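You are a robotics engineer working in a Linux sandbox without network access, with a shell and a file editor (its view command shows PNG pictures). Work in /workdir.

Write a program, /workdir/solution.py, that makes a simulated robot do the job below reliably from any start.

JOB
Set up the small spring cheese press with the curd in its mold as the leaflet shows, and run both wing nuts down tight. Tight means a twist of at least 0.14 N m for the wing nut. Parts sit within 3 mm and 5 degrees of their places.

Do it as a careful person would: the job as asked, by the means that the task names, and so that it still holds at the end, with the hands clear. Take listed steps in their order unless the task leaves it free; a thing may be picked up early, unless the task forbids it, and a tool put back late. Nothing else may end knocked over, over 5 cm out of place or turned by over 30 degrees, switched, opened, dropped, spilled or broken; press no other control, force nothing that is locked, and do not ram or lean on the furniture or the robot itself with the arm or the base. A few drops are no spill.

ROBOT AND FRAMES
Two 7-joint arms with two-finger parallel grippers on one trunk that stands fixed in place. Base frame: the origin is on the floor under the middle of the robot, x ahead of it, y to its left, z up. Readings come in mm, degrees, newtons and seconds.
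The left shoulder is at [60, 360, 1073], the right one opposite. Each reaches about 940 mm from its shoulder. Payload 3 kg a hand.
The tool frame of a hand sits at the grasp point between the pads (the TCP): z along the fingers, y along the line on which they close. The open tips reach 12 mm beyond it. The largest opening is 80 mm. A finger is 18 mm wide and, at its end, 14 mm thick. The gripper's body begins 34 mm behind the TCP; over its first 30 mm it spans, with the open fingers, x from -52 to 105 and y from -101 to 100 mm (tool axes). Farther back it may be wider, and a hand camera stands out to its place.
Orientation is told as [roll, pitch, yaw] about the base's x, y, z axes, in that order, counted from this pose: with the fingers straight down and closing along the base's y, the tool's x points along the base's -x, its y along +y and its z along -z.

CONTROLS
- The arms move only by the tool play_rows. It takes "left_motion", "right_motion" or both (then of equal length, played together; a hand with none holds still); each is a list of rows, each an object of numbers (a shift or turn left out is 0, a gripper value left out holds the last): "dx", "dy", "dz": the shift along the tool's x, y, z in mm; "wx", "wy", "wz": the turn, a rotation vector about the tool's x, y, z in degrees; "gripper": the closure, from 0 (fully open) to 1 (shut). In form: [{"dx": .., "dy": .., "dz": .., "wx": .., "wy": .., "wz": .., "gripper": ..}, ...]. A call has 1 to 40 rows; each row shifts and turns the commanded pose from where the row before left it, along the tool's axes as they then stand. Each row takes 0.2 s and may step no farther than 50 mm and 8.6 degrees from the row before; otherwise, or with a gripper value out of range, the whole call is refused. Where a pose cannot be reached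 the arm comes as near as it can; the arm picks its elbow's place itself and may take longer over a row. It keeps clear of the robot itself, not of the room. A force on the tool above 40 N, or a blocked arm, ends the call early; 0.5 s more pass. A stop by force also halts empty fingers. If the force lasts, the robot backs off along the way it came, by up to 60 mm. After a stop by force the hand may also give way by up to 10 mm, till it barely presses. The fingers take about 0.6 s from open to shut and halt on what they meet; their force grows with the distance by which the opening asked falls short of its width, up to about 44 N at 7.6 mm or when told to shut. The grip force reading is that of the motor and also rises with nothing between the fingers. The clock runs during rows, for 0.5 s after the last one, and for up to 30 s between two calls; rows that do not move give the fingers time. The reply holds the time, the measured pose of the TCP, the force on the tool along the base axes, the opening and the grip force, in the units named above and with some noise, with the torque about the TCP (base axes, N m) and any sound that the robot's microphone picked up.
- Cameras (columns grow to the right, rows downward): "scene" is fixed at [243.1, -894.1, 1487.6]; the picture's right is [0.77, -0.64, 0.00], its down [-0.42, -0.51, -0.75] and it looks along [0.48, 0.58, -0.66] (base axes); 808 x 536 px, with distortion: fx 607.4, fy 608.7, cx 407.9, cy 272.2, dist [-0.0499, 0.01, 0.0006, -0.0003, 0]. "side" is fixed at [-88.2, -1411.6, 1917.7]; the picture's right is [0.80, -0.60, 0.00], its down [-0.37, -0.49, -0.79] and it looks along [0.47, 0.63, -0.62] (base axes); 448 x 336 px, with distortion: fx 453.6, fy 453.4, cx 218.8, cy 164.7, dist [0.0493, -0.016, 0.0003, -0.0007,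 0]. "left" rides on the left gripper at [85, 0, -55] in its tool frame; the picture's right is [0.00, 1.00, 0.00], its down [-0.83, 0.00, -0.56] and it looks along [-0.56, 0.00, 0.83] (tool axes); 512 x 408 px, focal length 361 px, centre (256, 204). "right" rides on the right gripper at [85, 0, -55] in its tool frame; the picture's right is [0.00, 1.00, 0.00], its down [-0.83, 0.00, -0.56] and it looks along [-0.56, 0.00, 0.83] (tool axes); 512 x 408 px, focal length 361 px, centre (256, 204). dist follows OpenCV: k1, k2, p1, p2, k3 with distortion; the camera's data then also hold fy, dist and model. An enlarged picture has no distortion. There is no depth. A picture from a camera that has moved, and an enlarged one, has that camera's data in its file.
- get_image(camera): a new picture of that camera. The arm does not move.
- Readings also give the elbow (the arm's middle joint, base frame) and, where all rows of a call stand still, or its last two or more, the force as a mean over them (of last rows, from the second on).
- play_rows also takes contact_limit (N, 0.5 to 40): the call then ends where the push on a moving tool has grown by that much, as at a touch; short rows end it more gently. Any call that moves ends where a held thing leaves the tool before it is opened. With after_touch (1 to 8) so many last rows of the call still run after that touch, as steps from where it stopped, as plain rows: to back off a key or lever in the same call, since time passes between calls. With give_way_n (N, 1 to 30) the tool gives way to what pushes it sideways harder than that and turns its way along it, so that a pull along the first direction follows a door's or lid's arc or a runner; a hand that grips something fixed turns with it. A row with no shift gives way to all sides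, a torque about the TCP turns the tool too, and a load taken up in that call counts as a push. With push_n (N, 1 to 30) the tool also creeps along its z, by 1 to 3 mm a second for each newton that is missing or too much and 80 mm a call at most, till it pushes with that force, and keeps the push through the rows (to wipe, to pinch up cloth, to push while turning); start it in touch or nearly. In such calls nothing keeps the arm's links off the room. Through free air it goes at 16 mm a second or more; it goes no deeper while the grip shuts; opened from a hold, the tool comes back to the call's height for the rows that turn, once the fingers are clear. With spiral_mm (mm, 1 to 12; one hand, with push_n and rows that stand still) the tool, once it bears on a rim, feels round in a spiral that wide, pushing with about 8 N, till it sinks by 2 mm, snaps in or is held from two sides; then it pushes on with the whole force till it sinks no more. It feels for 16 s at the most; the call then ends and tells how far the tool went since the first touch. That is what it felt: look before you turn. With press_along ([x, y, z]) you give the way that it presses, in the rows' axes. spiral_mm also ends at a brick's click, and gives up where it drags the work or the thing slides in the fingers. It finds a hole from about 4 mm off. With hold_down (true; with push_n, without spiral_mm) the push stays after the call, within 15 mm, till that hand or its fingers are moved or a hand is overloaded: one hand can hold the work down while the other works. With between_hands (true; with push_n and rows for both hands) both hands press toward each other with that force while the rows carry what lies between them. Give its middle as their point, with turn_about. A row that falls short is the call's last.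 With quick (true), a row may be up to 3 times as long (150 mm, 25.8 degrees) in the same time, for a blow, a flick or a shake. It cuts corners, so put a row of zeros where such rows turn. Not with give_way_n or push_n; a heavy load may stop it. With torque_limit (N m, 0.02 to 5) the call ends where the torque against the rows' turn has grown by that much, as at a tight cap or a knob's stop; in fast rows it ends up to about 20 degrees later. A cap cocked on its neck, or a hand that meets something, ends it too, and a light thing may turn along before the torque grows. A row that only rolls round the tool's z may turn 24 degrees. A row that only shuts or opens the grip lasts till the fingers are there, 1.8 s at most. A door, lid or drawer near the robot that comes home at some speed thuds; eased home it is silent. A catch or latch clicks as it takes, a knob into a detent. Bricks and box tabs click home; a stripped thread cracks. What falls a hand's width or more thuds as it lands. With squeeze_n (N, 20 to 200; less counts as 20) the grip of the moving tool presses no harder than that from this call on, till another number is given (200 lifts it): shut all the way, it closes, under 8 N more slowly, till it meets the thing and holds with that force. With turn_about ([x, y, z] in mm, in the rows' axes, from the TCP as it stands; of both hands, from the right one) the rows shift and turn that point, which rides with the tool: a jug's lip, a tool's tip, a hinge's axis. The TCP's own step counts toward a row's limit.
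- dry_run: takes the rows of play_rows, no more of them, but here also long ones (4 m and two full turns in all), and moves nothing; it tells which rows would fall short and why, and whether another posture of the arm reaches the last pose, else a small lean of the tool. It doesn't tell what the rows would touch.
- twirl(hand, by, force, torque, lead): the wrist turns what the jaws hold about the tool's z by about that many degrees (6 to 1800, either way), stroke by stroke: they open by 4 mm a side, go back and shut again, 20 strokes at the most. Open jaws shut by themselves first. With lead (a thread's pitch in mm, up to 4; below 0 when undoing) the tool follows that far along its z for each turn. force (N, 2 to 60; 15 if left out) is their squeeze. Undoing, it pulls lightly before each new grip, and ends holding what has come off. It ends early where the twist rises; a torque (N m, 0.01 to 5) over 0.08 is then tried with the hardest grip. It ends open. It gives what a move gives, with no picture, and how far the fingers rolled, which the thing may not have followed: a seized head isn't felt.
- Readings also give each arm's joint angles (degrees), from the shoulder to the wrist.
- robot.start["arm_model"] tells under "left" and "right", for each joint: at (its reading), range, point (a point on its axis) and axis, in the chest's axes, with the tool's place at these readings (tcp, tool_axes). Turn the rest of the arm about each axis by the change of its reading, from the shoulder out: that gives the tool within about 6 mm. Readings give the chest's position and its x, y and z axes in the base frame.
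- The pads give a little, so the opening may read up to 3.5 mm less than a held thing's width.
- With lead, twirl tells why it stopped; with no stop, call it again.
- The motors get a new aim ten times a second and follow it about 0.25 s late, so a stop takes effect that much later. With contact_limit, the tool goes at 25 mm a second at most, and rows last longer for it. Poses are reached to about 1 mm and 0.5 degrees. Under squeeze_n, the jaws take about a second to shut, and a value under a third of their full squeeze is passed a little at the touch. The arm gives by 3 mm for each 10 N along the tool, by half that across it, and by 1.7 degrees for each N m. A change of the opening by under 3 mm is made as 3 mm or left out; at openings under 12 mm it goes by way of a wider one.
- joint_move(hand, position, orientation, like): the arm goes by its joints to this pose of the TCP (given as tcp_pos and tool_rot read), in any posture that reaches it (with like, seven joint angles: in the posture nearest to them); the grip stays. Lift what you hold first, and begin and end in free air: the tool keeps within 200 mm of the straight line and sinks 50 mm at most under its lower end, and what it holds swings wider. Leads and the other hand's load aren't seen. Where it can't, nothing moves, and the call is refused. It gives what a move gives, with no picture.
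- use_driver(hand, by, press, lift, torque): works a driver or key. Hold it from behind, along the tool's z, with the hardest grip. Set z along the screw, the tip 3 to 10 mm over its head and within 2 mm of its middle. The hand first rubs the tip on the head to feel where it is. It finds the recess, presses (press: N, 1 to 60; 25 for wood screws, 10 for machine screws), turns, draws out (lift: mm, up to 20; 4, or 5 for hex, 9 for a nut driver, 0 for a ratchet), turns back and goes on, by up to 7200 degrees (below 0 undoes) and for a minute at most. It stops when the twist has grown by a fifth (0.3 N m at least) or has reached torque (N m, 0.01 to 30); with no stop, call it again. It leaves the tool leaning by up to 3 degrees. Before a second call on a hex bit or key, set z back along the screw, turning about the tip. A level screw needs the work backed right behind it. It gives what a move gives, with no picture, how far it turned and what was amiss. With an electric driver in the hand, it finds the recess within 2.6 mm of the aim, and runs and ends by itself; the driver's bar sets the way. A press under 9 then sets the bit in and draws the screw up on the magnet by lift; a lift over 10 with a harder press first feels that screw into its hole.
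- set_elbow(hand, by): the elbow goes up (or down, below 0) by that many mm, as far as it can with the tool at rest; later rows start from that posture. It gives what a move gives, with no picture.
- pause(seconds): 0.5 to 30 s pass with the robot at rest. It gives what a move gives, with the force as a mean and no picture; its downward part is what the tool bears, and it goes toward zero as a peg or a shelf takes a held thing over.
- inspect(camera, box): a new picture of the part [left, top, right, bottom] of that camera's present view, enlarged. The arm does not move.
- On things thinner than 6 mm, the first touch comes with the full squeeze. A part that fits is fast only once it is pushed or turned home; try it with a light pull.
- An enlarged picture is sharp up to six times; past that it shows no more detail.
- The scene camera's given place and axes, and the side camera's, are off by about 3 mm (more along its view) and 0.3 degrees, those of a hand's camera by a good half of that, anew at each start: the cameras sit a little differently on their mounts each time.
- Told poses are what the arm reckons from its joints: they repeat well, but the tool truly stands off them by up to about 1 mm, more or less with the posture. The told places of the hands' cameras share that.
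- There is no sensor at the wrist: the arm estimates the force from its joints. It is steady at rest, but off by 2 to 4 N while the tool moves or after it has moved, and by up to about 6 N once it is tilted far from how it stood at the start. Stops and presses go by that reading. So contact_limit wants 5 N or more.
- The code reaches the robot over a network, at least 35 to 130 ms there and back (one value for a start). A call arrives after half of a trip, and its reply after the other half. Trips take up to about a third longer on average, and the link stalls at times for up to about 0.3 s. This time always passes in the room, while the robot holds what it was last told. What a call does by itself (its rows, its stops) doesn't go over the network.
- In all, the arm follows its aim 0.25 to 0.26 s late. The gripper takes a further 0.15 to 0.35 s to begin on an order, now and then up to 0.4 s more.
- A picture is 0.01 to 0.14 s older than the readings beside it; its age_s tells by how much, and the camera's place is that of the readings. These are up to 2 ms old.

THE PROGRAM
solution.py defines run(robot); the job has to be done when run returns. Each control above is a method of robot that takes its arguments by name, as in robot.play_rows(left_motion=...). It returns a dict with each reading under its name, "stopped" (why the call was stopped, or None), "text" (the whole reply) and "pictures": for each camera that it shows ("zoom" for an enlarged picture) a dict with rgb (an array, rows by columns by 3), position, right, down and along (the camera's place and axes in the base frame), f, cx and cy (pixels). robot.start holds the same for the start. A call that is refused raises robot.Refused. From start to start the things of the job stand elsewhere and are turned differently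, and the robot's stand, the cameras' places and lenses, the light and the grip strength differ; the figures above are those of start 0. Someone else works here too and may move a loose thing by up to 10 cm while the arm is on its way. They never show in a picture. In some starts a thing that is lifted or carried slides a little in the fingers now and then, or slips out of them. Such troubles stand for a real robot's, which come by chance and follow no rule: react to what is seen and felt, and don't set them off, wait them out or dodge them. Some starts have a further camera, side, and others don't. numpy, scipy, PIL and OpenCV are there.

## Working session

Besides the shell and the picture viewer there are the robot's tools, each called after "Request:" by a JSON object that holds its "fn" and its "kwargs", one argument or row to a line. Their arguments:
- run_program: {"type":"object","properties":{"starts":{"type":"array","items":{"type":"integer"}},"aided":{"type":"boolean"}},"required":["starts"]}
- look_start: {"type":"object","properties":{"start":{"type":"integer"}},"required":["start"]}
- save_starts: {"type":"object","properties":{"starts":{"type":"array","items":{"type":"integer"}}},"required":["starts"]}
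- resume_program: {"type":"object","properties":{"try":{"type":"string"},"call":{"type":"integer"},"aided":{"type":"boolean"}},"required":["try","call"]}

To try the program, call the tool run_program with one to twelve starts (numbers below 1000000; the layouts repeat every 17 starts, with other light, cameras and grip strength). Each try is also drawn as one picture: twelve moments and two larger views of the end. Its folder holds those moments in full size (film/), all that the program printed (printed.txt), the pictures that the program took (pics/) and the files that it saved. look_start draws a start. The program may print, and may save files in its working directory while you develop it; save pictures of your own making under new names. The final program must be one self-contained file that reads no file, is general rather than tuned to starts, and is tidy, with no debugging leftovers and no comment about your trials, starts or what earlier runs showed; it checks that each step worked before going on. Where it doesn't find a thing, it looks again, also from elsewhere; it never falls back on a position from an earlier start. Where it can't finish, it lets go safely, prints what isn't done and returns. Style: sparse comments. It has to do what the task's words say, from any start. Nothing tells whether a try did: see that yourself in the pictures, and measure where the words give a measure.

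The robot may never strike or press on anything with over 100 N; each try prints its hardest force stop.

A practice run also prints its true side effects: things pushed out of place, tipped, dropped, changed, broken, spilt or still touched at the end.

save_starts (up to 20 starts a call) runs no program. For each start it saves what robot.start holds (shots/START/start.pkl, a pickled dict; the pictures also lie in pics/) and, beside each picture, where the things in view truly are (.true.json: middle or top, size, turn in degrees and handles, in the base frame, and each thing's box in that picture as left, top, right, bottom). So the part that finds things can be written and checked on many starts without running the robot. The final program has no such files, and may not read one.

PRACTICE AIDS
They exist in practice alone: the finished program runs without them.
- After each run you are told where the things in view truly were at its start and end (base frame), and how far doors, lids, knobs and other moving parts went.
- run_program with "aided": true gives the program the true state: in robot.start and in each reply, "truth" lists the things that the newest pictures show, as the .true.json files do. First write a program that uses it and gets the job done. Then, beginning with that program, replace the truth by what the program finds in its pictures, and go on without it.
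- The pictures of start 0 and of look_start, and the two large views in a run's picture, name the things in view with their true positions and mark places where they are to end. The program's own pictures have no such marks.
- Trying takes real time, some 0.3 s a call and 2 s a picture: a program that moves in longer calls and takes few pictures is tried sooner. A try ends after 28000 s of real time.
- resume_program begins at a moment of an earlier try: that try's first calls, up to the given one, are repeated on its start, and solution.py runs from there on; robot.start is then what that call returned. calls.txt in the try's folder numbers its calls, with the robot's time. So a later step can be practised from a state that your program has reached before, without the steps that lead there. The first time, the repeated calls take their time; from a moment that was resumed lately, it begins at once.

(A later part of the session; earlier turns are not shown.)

```bash
cd /workdir; wc -l src/*.py dev/*.py; cat src/a_geom.py src/b_parts.py
```

```text
  243 src/a_geom.py
   84 src/b_parts.py
  151 src/c_fit.py
  219 src/d_arm.py
  271 src/e_find.py
  221 src/f_plan.py
  171 src/g_look.py
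  203 src/h_work.py
   45 src/i_job.py
   60 dev/core0.py
   17 dev/exp_head.py
   25 dev/lib.py
   15 dev/rect.py
   10 dev/sheet.py
   11 dev/sim0.py
   19 dev/t1.py
   32 dev/t2.py
   13 dev/t3.py
   22 dev/t4.py
  113 dev/tail.py
    9 dev/truth.py
 1954 total
"""Assembles the spring cheese press and tightens its wing nuts.

Parts are found by fitting edge models to the pictures of the hand cameras.
Lengths are in mm, angles in degrees, poses are 4x4 matrices in the base frame.
"""
import collections
import functools
import itertools

import cv2
import numpy as np
from scipy.spatial.transform import Rotation

UP = np.array([0.0, 0.0, 1.0])


# ---------------------------------------------------------------- geometry

def unit(v):
    v = np.asarray(v, float)
    return v / np.maximum(np.linalg.norm(v, axis=-1, keepdims=True), 1e-9)


def length(v):
    return float(np.linalg.norm(v))


def dot(a, b):
    return (a * b).sum(-1)


def turn(axis, angle):
    return Rotation.from_rotvec(unit(axis) * angle, degrees=True).as_matrix()


def rotvec(R):
    return Rotation.from_matrix(R).as_rotvec(degrees=True)


def heading(angle):
    return np.array([np.cos(np.radians(angle)), np.sin(np.radians(angle)), 0.0])


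def bearing(v):
    return float(np.degrees(np.arctan2(v[1], v[0])))


def wrap(angle):
    return (angle + 180.0) % 360.0 - 180.0


def between(a, b):
    return np.degrees(np.arccos(np.clip(dot(unit(a), unit(b)), -1, 1)))


def apart(A, B):
    """The angle between the axes of poses."""
    return np.degrees(np.arccos(np.clip(((A[..., :3, :3] * B[..., :3, :3]).sum((-1, -2)) - 1) / 2, -1, 1)))


def align(a, b):
    """The smallest rotation that takes direction a to b."""
    axis = np.cross(a, b)
    if length(axis) < 1e-6:
        axis = np.cross(a, [1.0, 0.01, 0.0])
    return turn(axis, between(a, b))


def pose(position=(0, 0, 0), R=None):
    T = np.eye(4)
    T[:3, 3] = position
    if R is not None:
        T[:3, :3] = R
    return T


def inverse(T):
    return pose(-T[:3, :3].T @ T[:3, 3], T[:3, :3].T)


def apply(T, points):
    return np.asarray(points, float) @ T[:3, :3].T + T[:3, 3]


def apply_all(poses, points):
    return points @ np.swapaxes(poses[..., :3, :3], -1, -2) + poses[..., None, :3, 3]


def shifted(T, by):
    T = np.array(np.broadcast_to(T, np.broadcast_shapes(np.shape(by)[:-1], T.shape[:-2]) + (4, 4)))
    T[..., :3, 3] += by
    return T


def raised(T, by):
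    return shifted(T, np.multiply.outer(by, UP))


def rotated(T, R, about):
    return pose(about + R @ (T[:3, 3] - about), R @ T[:3, :3])


def lean(T):
    return between(T[..., :3, 2], UP)


def tool_axes(yaw, tilt=0.0):
    """Fingers down; a positive tilt raises the camera's side."""
    return turn(UP, yaw) @ np.diag([-1.0, 1.0, -1.0]) @ turn([0, 1, 0], tilt)


class Block:
    """A convex polygon, drawn out along one of the axes."""

    def __init__(self, polygon, low, high, axis=2):
        polygon = np.array(polygon, float)
        self.faces = [np.insert(polygon, axis, level, axis=1) for level in (low, high)]
        self.corners = np.vstack(self.faces)
        sides = np.roll(polygon, -1, 0) - polygon
        normals = unit(np.c_[sides[:, 1], -sides[:, 0]])
        normals *= np.sign(((polygon - polygon.mean(0)) * normals).sum(1))[:, None]
        way = np.eye(3)[axis]
        self.normals = np.vstack([np.insert(normals, axis, 0, axis=1), way, -way])
        self.levels = np.r_[(normals * polygon).sum(1), high, -low]

    @classmethod
    def box(cls, x, y, z):
        return cls([(x[0], y[0]), (x[1], y[0]), (x[1], y[1]), (x[0], y[1])], *z)

    def lines(self):
        return [pair for face in self.faces for pair in zip(face, np.roll(face, -1, 0))]

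    def skin(self, step):
        face, span = self.faces[0], self.faces[1][0] - self.faces[0][0]
        rim = np.vstack([face] + [segment(a, b, step)[0] for a, b in zip(face, np.roll(face, -1, 0))])
        walls = [rim + t * span for t in np.linspace(0, 1, 2 + int(length(span) / step))]
        return np.vstack(walls + [(rim + face.mean(0)) / 2])

    def distance(self, points):
        out = points @ self.normals.T - self.levels
        return np.linalg.norm(np.maximum(out, 0), axis=-1) + np.minimum(out.max(-1), 0)

    def hides(self, points, rays, margin):
        gap = self.levels + margin - points @ self.normals.T
        rate = rays @ self.normals.T
        t = gap / np.where(np.abs(rate) < 1e-9, 1e-9, rate)
        enter = np.where(rate <= -1e-9, t, 0).max(1)
        leave = np.where(rate > -1e-9, t, np.inf).min(1)
        return leave > np.maximum(enter, 0)


class Tube:
    """An upright hollow cylinder."""

    def __init__(self, inner, outer, low, high, at=(0, 0), outline=True):
        self.inner, self.outer, self.low, self.high = inner, outer, low, high
        self.at, self.outline = np.r_[at, 0.0], outline
        self.corners = np.vstack([ring(outer, z, at, count=24)[0] for z in (low, high)])

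    def skin(self, step):
        levels = np.linspace(self.low, self.high, 2 + int((self.high - self.low) / step))
        return np.vstack([ring(self.outer, z, self.at[:2], count=4 + int(6 * self.outer / step))[0] for z in levels])

    def distance(self, points):
        x, y, z = np.moveaxis(points - self.at, -1, 0)
        r = np.hypot(x, y)
        across = np.maximum(r - self.outer, self.inner - r if self.inner else -np.inf)
        along = np.maximum(z - self.high, self.low - z)
        return np.hypot(np.maximum(across, 0), np.maximum(along, 0)) + np.minimum(np.maximum(across, along), 0)

    def hides(self, points, rays, margin):
        x, y, z = (points - self.at).T
        rise = np.where(np.abs(rays[:, 2]) < 1e-9, 1e-9, rays[:, 2])
        ends = np.sort([(self.low - margin - z) / rise, (self.high + margin - z) / rise], axis=0)
        a = np.maximum(rays[:, 0] ** 2 + rays[:, 1] ** 2, 1e-12)
        middle = -(x * rays[:, 0] + y * rays[:, 1]) / a

        def half(radius):
            return np.sqrt(np.maximum(middle ** 2 - (x * x + y * y - radius ** 2) / a, 0))

        outer = half(self.outer + margin)
        inner = half(self.inner - margin) if self.inner else 0.0
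        enter, leave = np.maximum(ends[0], 0), ends[1]
        first = np.minimum(leave, middle - inner) > np.maximum(enter, middle - outer)
        second = np.minimum(leave, middle + outer) > np.maximum(enter, middle + inner)
        return first | second


def ring(radius, z, at=(0, 0), count=48):
    a = (np.arange(count) + 0.5) * 2 * np.pi / count
    zero = np.zeros(count)
    return (np.c_[at[0] + radius * np.cos(a), at[1] + radius * np.sin(a), zero + z],
            np.c_[-np.sin(a), np.cos(a), zero])


def segment(a, b, step):
    a, b = np.asarray(a, float), np.asarray(b, float)
    count = max(1, int(round(length(b - a) / step)))
    t = (np.arange(count)[:, None] + 0.5) / count
    return a + t * (b - a), np.tile(unit(b - a), (count, 1))


class Shape:
    """Solids that hide and collide, and the edges that show in a picture."""

    def __init__(self, solids, rings=(), lines=(), step=1.5):
        self.solids, self.step = solids, step
        pieces = [ring(*r, count=max(12, int(2 * np.pi * r[0] / step))) for r in rings]
        pieces += [segment(a, b, step) for a, b in lines]
        self.points = np.vstack([p[0] for p in pieces] or [np.zeros((0, 3))])
        self.tangents = np.vstack([p[1] for p in pieces] or [np.zeros((0, 3))])
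        self.round = not lines
        self.corners = np.vstack([s.corners for s in solids])
        self.height = self.corners[:, 2].max()
        self.middle = np.array([0, 0, (self.corners[:, 2].min() + self.height) / 2])
        self.radius = np.linalg.norm(self.corners - self.middle, axis=1).max()

    @functools.lru_cache(None)
    def skin(self, step):
        return np.vstack([s.skin(step) for s in self.solids])

    def distance(self, points):
        return np.min([s.distance(points) for s in self.solids], axis=0)

    def hides(self, points, eye, margin):
        rays = unit(eye - points)
        return np.any([s.hides(points, rays, margin) for s in self.solids], axis=0)

    def edges(self, eye):
        """Points and tangents of the edges that are seen from the eye."""
        pieces = [(self.points, self.tangents)]
        for s in self.solids:
            if isinstance(s, Tube) and s.outline:
                way = (eye - s.at)[:2]
                if length(way) > 1.5 * s.outer:
                    spread = np.degrees(np.arccos(s.outer / length(way)))
                    for side in (-1, 1):
                        foot = s.at + s.outer * heading(bearing(way) + side * spread)
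                        steep = length(way) / length(eye - foot)
                        pieces.append(segment(foot + s.low * UP, foot + s.high * UP, self.step / steep))
        points, tangents = (np.vstack(p) for p in zip(*pieces))
        seen = ~self.hides(points, eye, -0.12)
        return points[seen], tangents[seen]


# ---------------------------------------------------------------- the parts

def rectangle(x, y, z):
    return Block.box((-x, x), (-y, y), (z - 1, z)).lines()[4:]


def board(depth, rests):
    pegs = [Tube(0, radius, BOARD, top, (x, -75), False) for radius, top, x in ((4.5, 26, -30), (7, 20, 30), (3.6, 24, 30))]
    return Shape([Block.box((-130, 130), (-depth, depth), (0, BOARD))] + pegs + rests,
                 lines=rectangle(129.5, depth - 0.5, BOARD) + rectangle(130, depth, 0.5), step=6)


ROD_TOP, SLAB, RECESS, BOARD = 159.5, 20.0, 16.0, 12.0
RODS = [(-75.0, 0.0), (75.0, 0.0)]
WING = [(8.2, 2), (12.9, 3.3), (19.25, 12), (18.3, 18.5), (16.8, 20.3), (14.5, 20.6), (12, 19.6), (7.1, 11)]
WINGS = [Block([(side * x, z) for x, z in WING], -2.1, 2.1, axis=1) for side in (-1, 1)]

SHAPES = {
    'mold board': board(110, []),
    'curd board': board(120, [Block.box((x - 4.5, x + 4.5), (-26, 16), (BOARD, 22)) for x in (-45, 45)]),
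    'base': Shape([Block.box((-100, 100), (-62, 62), (0, RECESS)), Tube(48.8, 62, RECESS, SLAB - 1, outline=False)]
                  + [Block.box((50 * side, 100 * side), (-62, 62), (RECESS, SLAB - 1)) for side in (-1, 1)]
                  + [Tube(0, 4, SLAB + 6, ROD_TOP - 1, at) for at in RODS],
                  rings=[(49, SLAB - 1), (50, SLAB), (48.8, RECESS)] + [(3.1, ROD_TOP, at) for at in RODS],
                  lines=rectangle(99.5, 61.5, SLAB) + rectangle(100, 62, 0.5), step=4),
    'rod': Shape([Tube(0, 4, -25, -1)], rings=[(3.1, 0), (4, -1)], step=0.7),
    'dish': Shape([Tube(46, 48, 0, 22), Tube(0, 47, 0, 2, outline=False), Tube(30, 33, 2, 9, outline=False)],
                  rings=[(48, 22), (46, 22), (48, 0), (33, 10.5), (31.8, 10.5), (30, 9)], step=4),
    'mold': Shape([Tube(25.9, 29.25, 0, 60)], rings=[(29.25, 60), (26.2, 60), (29.25, 0)], step=2.5),
    'curd': Shape([Tube(0, 24.75, 2, 40)], rings=[(23.5, 42), (24.3, 1)], step=2.5),
    'follower': Shape([Tube(0, 25.35, 1, 11), Tube(0, 8, 12, 30)],
                      rings=[(25.35, 10.8), (24.4, 12), (25.35, 1), (6, 32), (8, 12)], step=2),
    'pusher': Shape([Tube(8.85, 23.5, 0, 30)], rings=[(23.5, 30), (23.5, 0), (8.85, 28.5), (10.35, 30)], step=2),
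    'bar': Shape([Block.box((-96, 96), (-16, 16), (0, 13))],
                 rings=[(r, z, at) for r, z in ((5, 13.2), (5.6, 14)) for at in RODS],
                 lines=rectangle(95, 15, 14) + rectangle(96, 16, 13) + rectangle(96, 16, 1), step=2.5),
    'cup': Shape([Tube(9.1, 12.5, 0, 10), Tube(10.15, 12.5, 10, 11, outline=False), Tube(4.7, 12, 0, 2, outline=False)],
                 rings=[(12.5, 11), (12.5, 0), (10.15, 11), (9.1, 10), (4.7, 2), (4.7, 0)], step=1.2),
    'spring': Shape([Tube(6.3, 8.3, 1, 27)], rings=[(8.3, 27), (6.3, 27), (8.3, 1), (6.3, 1)], step=1.2),
    'washer': Shape([Tube(4.5, 12.5, 0, 2.5)], rings=[(12.5, 2.5), (12.5, 0), (4.95, 2.5)], step=1.2),
    'nut': Shape([Tube(4.2, 8.4, 0, 11)] + WINGS, rings=[(8.4, 0), (8.4, 11), (5, 11), (5, 0)],
                 lines=[line for w in WINGS for i, line in enumerate(w.lines()) if i % 8 < 7], step=1.2),
}

STOCK = {'curd board': 1, 'mold board': 1, 'base': 1, 'bar': 1, 'dish': 1, 'mold': 1, 'curd': 1, 'follower': 1, 'pusher': 1,
         'cup': 2, 'washer': 2, 'nut': 2, 'spring': 2}

# Lightness, redness and yellowness against the wood all round, with their spreads.
COLOURS = {'mold': ((0.55, -0.35, -0.36), (0.35, 0.12, 0.13)), 'curd': ((0.47, -0.27, -0.18), (0.25, 0.09, 0.1)),
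           'follower': ((0.14, 0.1, 0.36), (0.3, 0.12, 0.15)), 'pusher': ((-0.8, 0.42, 0.45), (0.35, 0.2, 0.3)),
           'cup': ((-0.7, 1.45, 0.4), (0.7, 0.45, 0.4)), 'nut': ((-0.4, 0.2, 0.88), (0.65, 0.2, 0.24)),
           'spring': ((-1.4, -0.05, -0.12), (0.5, 0.35, 0.35))}

# For things found by their edges: the height of the rim, and the floors they may stand on above the table.
RIMS = {'mold board': (BOARD, [0]), 'curd board': (BOARD, [0]), 'base': (SLAB, [0]), 'bar': (14, [22, 6]),
        'dish': (22, [0, BOARD]), 'mold': (60, [0, BOARD]), 'pusher': (30, [0, BOARD]), 'washer': (2.5, [20, BOARD, 0])}
PLATFORMS = ('mold board', 'curd board', 'base')

# The leans at which a thing may rest.
LEANS = {'cup': (0, 32, 90, 180), 'spring': (0, 90), 'nut': (0, 90, 124, 180), 'follower': (0, 20, 70, 135),
         'pusher': (0, 20, 90), 'mold': (0, 90), 'curd': (0, 90), 'dish': (0, 10), 'washer': (0, 25)}
FEET = {'nut': 8.4, 'spring': 8.3, 'cup': 12.5, 'mold': 29, 'curd': 23, 'pusher': 23}


class Thing:
    def __init__(self, kind, T):
        self.kind, self.shape, self.pose = kind, SHAPES[kind], T
        self.placed = False

    @property
    def middle(self):
        return apply(self.pose, self.shape.middle)

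    def distance(self, points):
        return self.shape.distance(apply(inverse(self.pose), points))

    def claims(self, kind, point):
        """Whether a thing of that kind, seen at that point, could only be this one."""
        if self.kind in PLATFORMS[:2] and kind not in PLATFORMS:
            return False
        outline = cv2.convexHull(np.float32(apply(self.pose, self.shape.corners)[:, :2]))
        return cv2.pointPolygonTest(outline, (float(point[0]), float(point[1])), True) > -2
```

```bash
cd /workdir; cat src/c_fit.py src/d_arm.py
```

```text
# ---------------------------------------------------------------- edge fitting

class Sight:
    """What a camera can see; covers are the shapes in its way, each with a pose and a margin."""

    def __init__(self, camera, f, centre, size, covers):
        self.camera, self.f, self.centre, self.size = camera, f, np.array(centre, float), np.array(size)
        self.eye = camera[:3, 3]
        self.covers = list(covers)

    def shift(self, by):
        self.camera = shifted(self.camera, by)
        self.eye = self.camera[:3, 3]

    def depth(self, points):
        return (points - self.eye) @ self.camera[:3, 2]

    def project(self, points):
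        q = (points - self.eye) @ self.camera[:3, :3]
        return self.centre + self.f * q[..., :2] / np.maximum(q[..., 2:], 1.0)

    def inside(self, pixels, border=2):
        return ((pixels >= border) & (pixels <= self.size - 1 - border)).all(-1)

    def on_level(self, pixels, z):
        q = (np.asarray(pixels, float) - self.centre) / self.f
        rays = np.concatenate([q, np.ones_like(q[..., :1])], -1) @ self.camera[:3, :3].T
        return self.eye + rays * (z - self.eye[2]) / rays[..., 2:]

    def covered(self, points, extra=0.0):
        hidden = np.zeros(len(points), bool)
        for shape, T, margin in self.covers:
            back = inverse(T)
            hidden |= shape.hides(apply(back, points), apply(back, self.eye), margin + extra)
        return hidden

    def sees(self, point):
        return bool(self.inside(self.project(point), 12)) and not self.covered(point[None], 4.0)[0]

    def outline(self, shape, T):
        """Edge points of a shape in the room and in the picture, with their normals there."""
        points, tangents = shape.edges(apply(inverse(T), self.eye))
        points, tangents = apply(T, points), tangents @ T[:3, :3].T
        pixels = self.project(points)
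        keep = self.inside(pixels) & ~self.covered(points)
        points, pixels = points[keep], pixels[keep]
        along = unit(self.project(points + 0.1 * tangents[keep]) - pixels)
        return points, pixels, np.c_[-along[:, 1], along[:, 0]]


class View(Sight):
    def __init__(self, rgb, camera, f, centre, covers=()):
        super().__init__(camera, f, centre, rgb.shape[1::-1], covers)
        self.rgb, self.slopes = rgb, {}
        mix = np.float32([[0.35, 0.5, 0.15], [1.6, -1.6, 0], [0.4, 0.4, -0.8]])
        self.tones = np.log(rgb.astype(np.float32) + 14.0) @ mix.T
        self.tones -= np.median(self.tones[::4, ::4].reshape(-1, 3), axis=0)

    def slope(self, blur):
        """Colour gradients at a blur in pixels, in units of a just clear edge."""
        level = int(round(2 * np.log2(max(blur, 1.0))))
        if level not in self.slopes:
            blur = 2 ** (level / 2)
            smooth = cv2.GaussianBlur(self.tones, (0, 0), blur)
            gx, gy = (cv2.Sobel(smooth, cv2.CV_32F, dx, 1 - dx, scale=blur / 3.2) for dx in (1, 0))
            usual = np.median(np.sqrt((gx[::4, ::4] ** 2 + gy[::4, ::4] ** 2).sum(-1)))
            clear = np.float32(0.03 + 1.5 * usual)
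            self.slopes[level] = gx / clear, gy / clear
        return self.slopes[level]


def sample(image, pixels):
    pixels = pixels.astype(np.float32)
    return cv2.remap(image, pixels[..., 0], pixels[..., 1], cv2.INTER_LINEAR, borderMode=cv2.BORDER_REPLICATE)


def nearby_edges(view, pixels, normals, scale, reach):
    """Offsets in mm and strengths of the picture's edges across each model point."""
    steps = np.linspace(-reach, reach, 31)
    line = pixels[:, None] + normals[:, None] * (steps * scale[:, None])[..., None]
    gx, gy = (sample(g, line) for g in view.slope(max(0.12, reach / 9) * np.median(scale)))
    nx, ny = normals[:, 0, None, None], normals[:, 1, None, None]
    across = np.linalg.norm(gx * nx + gy * ny, axis=-1)
    along = np.linalg.norm(gy * nx - gx * ny, axis=-1)
    left, mid, right = across[:, :-2], across[:, 1:-1], across[:, 2:]
    peak = (mid >= left) & (mid > right)
    offsets = steps[1:-1] + np.where(peak, (right - left) / (2 * (2 * mid - left - right) + 1e-9), 0) * reach / 15
    power = mid ** 2
    return offsets, peak * power / (power + 1.0 + 6.0 * along[:, 1:-1] ** 2)


class Fit:
    """Draws a shape's edges onto those of the pictures; score runs from 0 to 1.

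    loose says how far the pose may shift along and turn about the axes, slack how far off each camera may stand.
    """

    def __init__(self, shape, start, views, loose, slack=0.4, axes=np.eye(3)):
        self.shape, self.pose, self.views, self.axes = shape, start, views, axes
        self.spread = np.r_[loose[:3], np.radians(loose[3:]), np.full(2 * len(views), slack if len(views) > 1 else 1e-3)]
        self.moved = np.zeros(len(self.spread))
        self.score = self.gain = 0.0

    def refine(self, *scales):
        for sigma in scales:
            self.step(sigma)
        return self

    def step(self, sigma):
        middle = apply(self.pose, self.shape.middle)
        terms = []
        for i, view in enumerate(self.views):
            points, pixels, normals = view.outline(self.shape, self.pose)
            if len(points) < 8:
                continue
            scale = view.f / view.depth(points)
            way = np.c_[normals, -((pixels - view.centre) * normals).sum(1) / view.f] @ view.camera[:3, :3].T
            own = slice(6 + 2 * i, 8 + 2 * i)
            J = np.zeros((len(points), len(self.moved)))
            J[:, :3], J[:, 3:6], J[:, own] = way @ self.axes, np.cross(points - middle, way) @ self.axes, normals
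            terms.append((J, *nearby_edges(view, pixels + self.moved[own] * scale[:, None], normals, scale, 3.5 * sigma)))
        if not terms:
            self.score = self.gain = 0.0
            return
        J, offsets, strengths = (np.vstack(t) for t in zip(*terms))
        every = np.arange(len(J))
        step = np.zeros(len(self.moved))

        def votes(width):
            return strengths * np.exp(-0.5 * ((offsets - (J @ step)[:, None]) / width) ** 2)

        for width in np.array([1.3, 1.1, 1.0, 0.9, 0.8, 0.7]) * sigma:
            vote = votes(width)
            best = vote.argmax(1)
            weight = vote[every, best] / (1.5 * sigma) ** 2
            step = np.linalg.solve((J.T * weight) @ J + np.diag(self.spread ** -2),
                                   J.T @ (weight * offsets[every, best]) - self.moved / self.spread ** 2)
        self.moved += step
        turned = Rotation.from_rotvec(self.axes @ step[3:6]).as_matrix()
        self.pose = shifted(rotated(self.pose, turned, middle), self.axes @ step[:3])
        self.score = float(votes(sigma).max(1).mean())
        self.gain = (self.score - 0.2) * len(J) ** 0.5 - 0.1 * ((self.moved / self.spread) ** 2).sum()


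def best_fit(fits, scales, merit=lambda fit: fit.gain):
    """Refines many fits, keeping the better ones from scale to scale."""
    for sigma in scales:
        fits = sorted((fit.refine(sigma) for fit in fits), key=merit, reverse=True)[:max(4, len(fits) // 3)]
    return fits[0]


# ---------------------------------------------------------------- the arms

PLUMB_TILT = 34.2
CAMERA = pose([85, 0, -55], turn([0, 1, 0], -PLUMB_TILT) @ turn(UP, 90))
TIP, FULLY_OPEN = 12.0, 80.0
UPPER_ARM, FOREARM, FOREARM_BEND, WRIST_BACK, WRIST_SIDE = 326.6, 392.8, 12.1, 207.0, 88.0

PALM = Shape([Block([(-21, -34), (21, -34), (31, -60), (31, -106), (-31, -106), (-31, -60)], -101, 101, axis=1),
              Block.box((-53, -20), (-30, 30), (-80, -44.5)),
              Block([(20, -52), (94.5, -48.5), (106, -65), (106, -100), (20, -100)], -15, 15, axis=1),
              Block.box((-46, 46), (-92, 92), (-148, -106)),
              Tube(0, 52, -200, -106)])


class Trouble(Exception):
    """A step did not work out."""


@functools.lru_cache(None)
def fingers(width):
    solids = []
    for side in (-1, 1):
        def y(out):
            return side * (width / 2 + out)
        solids.append(Block([(y(0), -6.5), (y(0), TIP), (y(14.5), TIP), (y(14.5), -6.5)], -9, 9, axis=0))
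        solids.append(Block([(y(8), -6.5), (y(15.5), -6.5), (y(23), -34), (y(8), -34)], -10.5, 10.5, axis=0))
    return Shape(solids)


def finger_marks(width):
    """The edges of the pads that the hand's own camera sees."""
    seam, back, front, rear = 9.5, 14.2, 9.0, -6.3
    lines = [((seam, rear + 1), (seam, front - 1.5)), ((back, rear + 1), (back, front - 1.5)),
             ((2, front), (back - 1, front)), ((1, rear), (seam, rear)), ((back, rear), (back + 1.6, rear))]
    return Shape([Block.box((-9, 9), (-1, 1), (-1, 1))], step=0.7,
                 lines=[[(9, side * (width / 2 + y), z) for y, z in line] for side in (-1, 1) for line in lines])


def twist(T):
    return bearing(align(T[:3, 2], -UP) @ T[:3, 1]) - 90


def slant(T):
    return 180 - lean(T)


def row(A, B):
    step = inverse(A) @ B
    return dict(zip(('dx', 'dy', 'dz', 'wx', 'wy', 'wz'), map(float, np.r_[step[:3, 3], rotvec(step[:3, :3])])))


class Arm:
    """tool is where the hand is and aim where it was sent; a held thing has the pose load in the tool's frame."""

    def __init__(self, robot, side):
        self.robot, self.side = robot, side
        model = robot.start['arm_model'][side]
        self.shoulder = np.array(robot.start['chest position']) + model['point'][0]
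        self.mid_roll = np.mean(model['range'][6]) * (1 if side == 'left' else -1)
        self.lens = robot.get_image(camera=side)['pictures'][side]
        self.mount, self.offset = np.zeros(3), np.zeros(3)
        self.held = self.load = None
        self.read(robot.start)
        self.aim = self.tool

    def read(self, reply):
        def value(name):
            return np.array(reply[f'{self.side}_{name}'], float)
        turned = Rotation.from_euler('xyz', value('tool_rot'), degrees=True).as_matrix()
        self.tool = pose(value('tcp_pos') + self.offset, turned @ tool_axes(0))
        self.force, self.elbow, self.width = value('wrist_force'), value('elbow'), float(value('grip_width'))
        self.stopped = reply['stopped']
        self.reply = reply

    def posture(self, tools):
        """Wrist point, forearm direction and roll of the last joint, with the elbow up."""
        x, y, z, tcp = np.moveaxis(tools[..., :3, :], -1, 0)
        forearm = unit(tcp - self.shoulder) - 0.6 * UP
        for _ in range(5):
            out = unit(forearm - dot(forearm, z)[..., None] * z)
            wrist = tcp - WRIST_BACK * z - WRIST_SIDE * out
            line = wrist - self.shoulder
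            span = np.linalg.norm(line, axis=-1, keepdims=True)
            cosine = (span ** 2 + FOREARM ** 2 - UPPER_ARM ** 2) / (2 * span * FOREARM)
            rise = np.arcsin(line[..., 2:] / span) - np.arccos(np.minimum(cosine, 1)) - np.radians(FOREARM_BEND)
            forearm = unit(line * (1 - UP)) * np.cos(rise) + UP * np.sin(rise)
        return wrist, forearm, wrap(np.degrees(np.arctan2(-dot(out, y), -dot(out, x))) - self.mid_roll)

    def strain(self, tools):
        """0 for an easy pose, more near the limits of the arm, infinite beyond them."""
        wrist, forearm, roll = self.posture(tools)
        z = tools[..., :3, 2]
        outward = unit((wrist - self.shoulder) * (1 - UP))
        facing = dot(unit(tools[..., :3, 3] - WRIST_BACK * z - wrist), unit(outward - dot(outward, z)[..., None] * z))
        room = np.array([(UPPER_ARM + FOREARM - 5 - np.linalg.norm(wrist - self.shoulder, axis=-1)) / 35,
                         (150 - np.abs(roll)) / 30, (between(forearm, z) - 10) / 12, (facing - 0.3) / 0.3])
        return np.where(room.min(0) < 0, np.inf, 2 * (np.maximum(1 - room, 0) ** 2).sum(0))

    def links(self, tools):
        """The middles of balls that cover the wrist and the forearm."""
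        wrist, forearm, _ = self.posture(tools)
        across = unit(np.cross(forearm, tools[..., :3, 2]))
        return np.stack([wrist - back * forearm + side * across for back in (0, 70, 140) for side in (-65, 0, 65)], -2)

    def glide(self, A, B, stride, swing=7.5):
        """Poses along a straight line, turning the way round that the wrist allows."""
        spin = wrap(twist(B) - twist(A))
        bearings = [bearing(T[:3, 3] - self.shoulder) for T in (A, B)]
        allowed = self.posture(B)[2] - self.posture(A)[2] + wrap(bearings[1] - bearings[0])
        if abs(spin) > 20:
            spin += 360 * round((allowed - spin) / 360)
        leans = [rotvec(align(-UP, T[:3, 2])) for T in (A, B)]
        turned = np.hypot(spin, length(leans[1] - leans[0])) * 1.08
        count = int(max(length(B[:3, 3] - A[:3, 3]) / stride, turned / swing)) + 1
        return [pose(A[:3, 3] + t * (B[:3, 3] - A[:3, 3]),
                     Rotation.from_rotvec(leans[0] + t * (leans[1] - leans[0]), degrees=True).as_matrix()
                     @ tool_axes(twist(A) + t * spin)) for t in np.r_[(np.arange(count) + 0.5) / count, 1]]

    def track(self, goals, stride, swing=7.5):
        poses = [self.aim]
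        for goal in goals:
            poses += self.glide(poses[-1], goal, stride, swing)
        return poses

    def reaches(self, goals):
        poses = self.track(goals, 250, 45)
        rows = [row(A, B) for A, B in zip(poses, poses[1:])]
        try:
            return 'every row is in reach' in self.robot.dry_run(**{f'{self.side}_motion': rows[:40]})['text']
        except self.robot.Refused:
            return False

    def play(self, rows, **options):
        """Plays rows and tells whether all of them ran."""
        for first in range(0, len(rows), 40):
            self.read(self.robot.play_rows(**{f'{self.side}_motion': rows[first:first + 40]}, **options))
            if self.stopped:
                break
        if self.stopped or 'push_n' in options:
            self.aim = self.tool
        return not self.stopped

    def follow(self, poses, **options):
        self.aim = poses[-1]
        return self.play([row(A, B) for A, B in zip(poses, poses[1:])], **options)

    def move(self, *goals):
        """Goes through free air."""
        stride = 25 if self.held and self.held.kind in ('base', 'curd') else 45
        poses = self.track(goals, stride)
        if not self.follow(poses + poses[-1:]):
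            raise Trouble(self.stopped)
        if length(self.tool[:3, 3] - self.aim[:3, 3]) > 4 or apart(self.tool, self.aim) > 3:
            self.aim = self.tool
            raise Trouble('the hand fell short of its aim')

    def settle(self, goal):
        """Goes to a pose and trims away what the hand stands off it."""
        self.move(goal)
        for _ in range(2):
            if length((goal - self.tool)[:2, 3]) > 0.4 or apart(goal, self.tool) > 0.45:
                aim = goal @ inverse(self.tool) @ self.aim
                self.follow([self.aim, raised(aim, 3), aim, aim])

    def lower(self, level, slow_over=4.0, limit=7):
        """Sinks to a height, slowly at the end, and tells whether nothing was in the way."""
        depth = self.tool[2, 3] - level
        slow = np.clip(depth, 0, slow_over)
        depths = np.r_[np.arange(0, depth - slow, 4), np.arange(depth - slow, depth, 1.5), depth, depth]
        start, above = self.aim, self.aim[2, 3] - self.tool[2, 3]
        free = self.follow(list(raised(start, -depths)), contact_limit=limit)
        if not free:
            self.aim = raised(start, self.tool[2, 3] + above - start[2, 3])
        return free

    def raise_elbow(self):
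        plane = unit(np.cross(self.posture(self.tool)[0] - self.shoulder, UP))
        if abs((self.elbow - self.shoulder) @ plane) > 45:
            self.read(self.robot.set_elbow(hand=self.side, by=250))
            self.aim = self.tool

    def grip(self, width, **options):
        return self.play([{'gripper': float(np.clip(1 - width / FULLY_OPEN, 0, 1))}], **options)

    def calibrate(self, views):
        """Finds how the camera sits on its mount from where it sees the fingers."""
        views = [View(v.rgb, CAMERA, v.f, v.centre) for v in views]
        marks = finger_marks(self.width)
        starts = [pose(CAMERA[:3, :3] @ p) for p in itertools.product((-3, 0, 3), (-3, 0, 3), (-4, 0, 4))]
        found = best_fit([Fit(marks, T, views, (4, 4, 4, 0.01, 0.01, 0.01), 0.01) for T in starts], (1.0, 0.6, 0.4, 0.25, 0.2))
        self.mount = -found.pose[:3, 3]
        return found.score

    def sight(self, tool, covers=(), past_load=True):
        own = [(fingers(round(self.width)), tool, 0.9)]
        if self.held and past_load:
            own.append((self.held.shape, tool @ self.load, 1.5))
        return Sight(tool @ shifted(CAMERA, self.mount), self.lens['f'], (self.lens['cx'], self.lens['cy']),
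                     self.lens['rgb'].shape[1::-1], own + list(covers))

    def view(self, point=None, radius=0.0, covers=(), past_load=True):
        """A picture of the hand camera, enlarged round a point if one is given."""
        if point is None:
            shot = self.robot.get_image(camera=self.side)['pictures'][self.side]
        else:
            sight = self.sight(self.tool)
            half = sight.size / 2 * np.clip(radius * sight.f / max(sight.depth(point), 20) / (sight.size[1] / 2), 1 / 6, 1)
            middle = np.clip(sight.project(point), half, sight.size - half)
            box = [int(round(v)) for v in np.r_[middle - half, middle + half]]
            shot = self.robot.inspect(camera=self.side, box=box)['pictures']['zoom']
        axes = Rotation.from_matrix(np.c_[shot['right'], shot['down'], shot['along']]).as_matrix()
        told, self.tool = self.tool, pose(shot['position'], axes) @ inverse(CAMERA)
        # The readings stand a little off the camera's place; keep them in step with it.
        drift = 0.3 * np.clip((self.tool - told)[:3, 3], -1, 1)
        self.offset, self.aim = self.offset + drift, shifted(self.aim, drift)
        sight = self.sight(self.tool, covers, past_load)
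        return View(shot['rgb'], sight.camera, shot['f'], (shot['cx'] - 0.5, shot['cy'] - 0.5), sight.covers)
```

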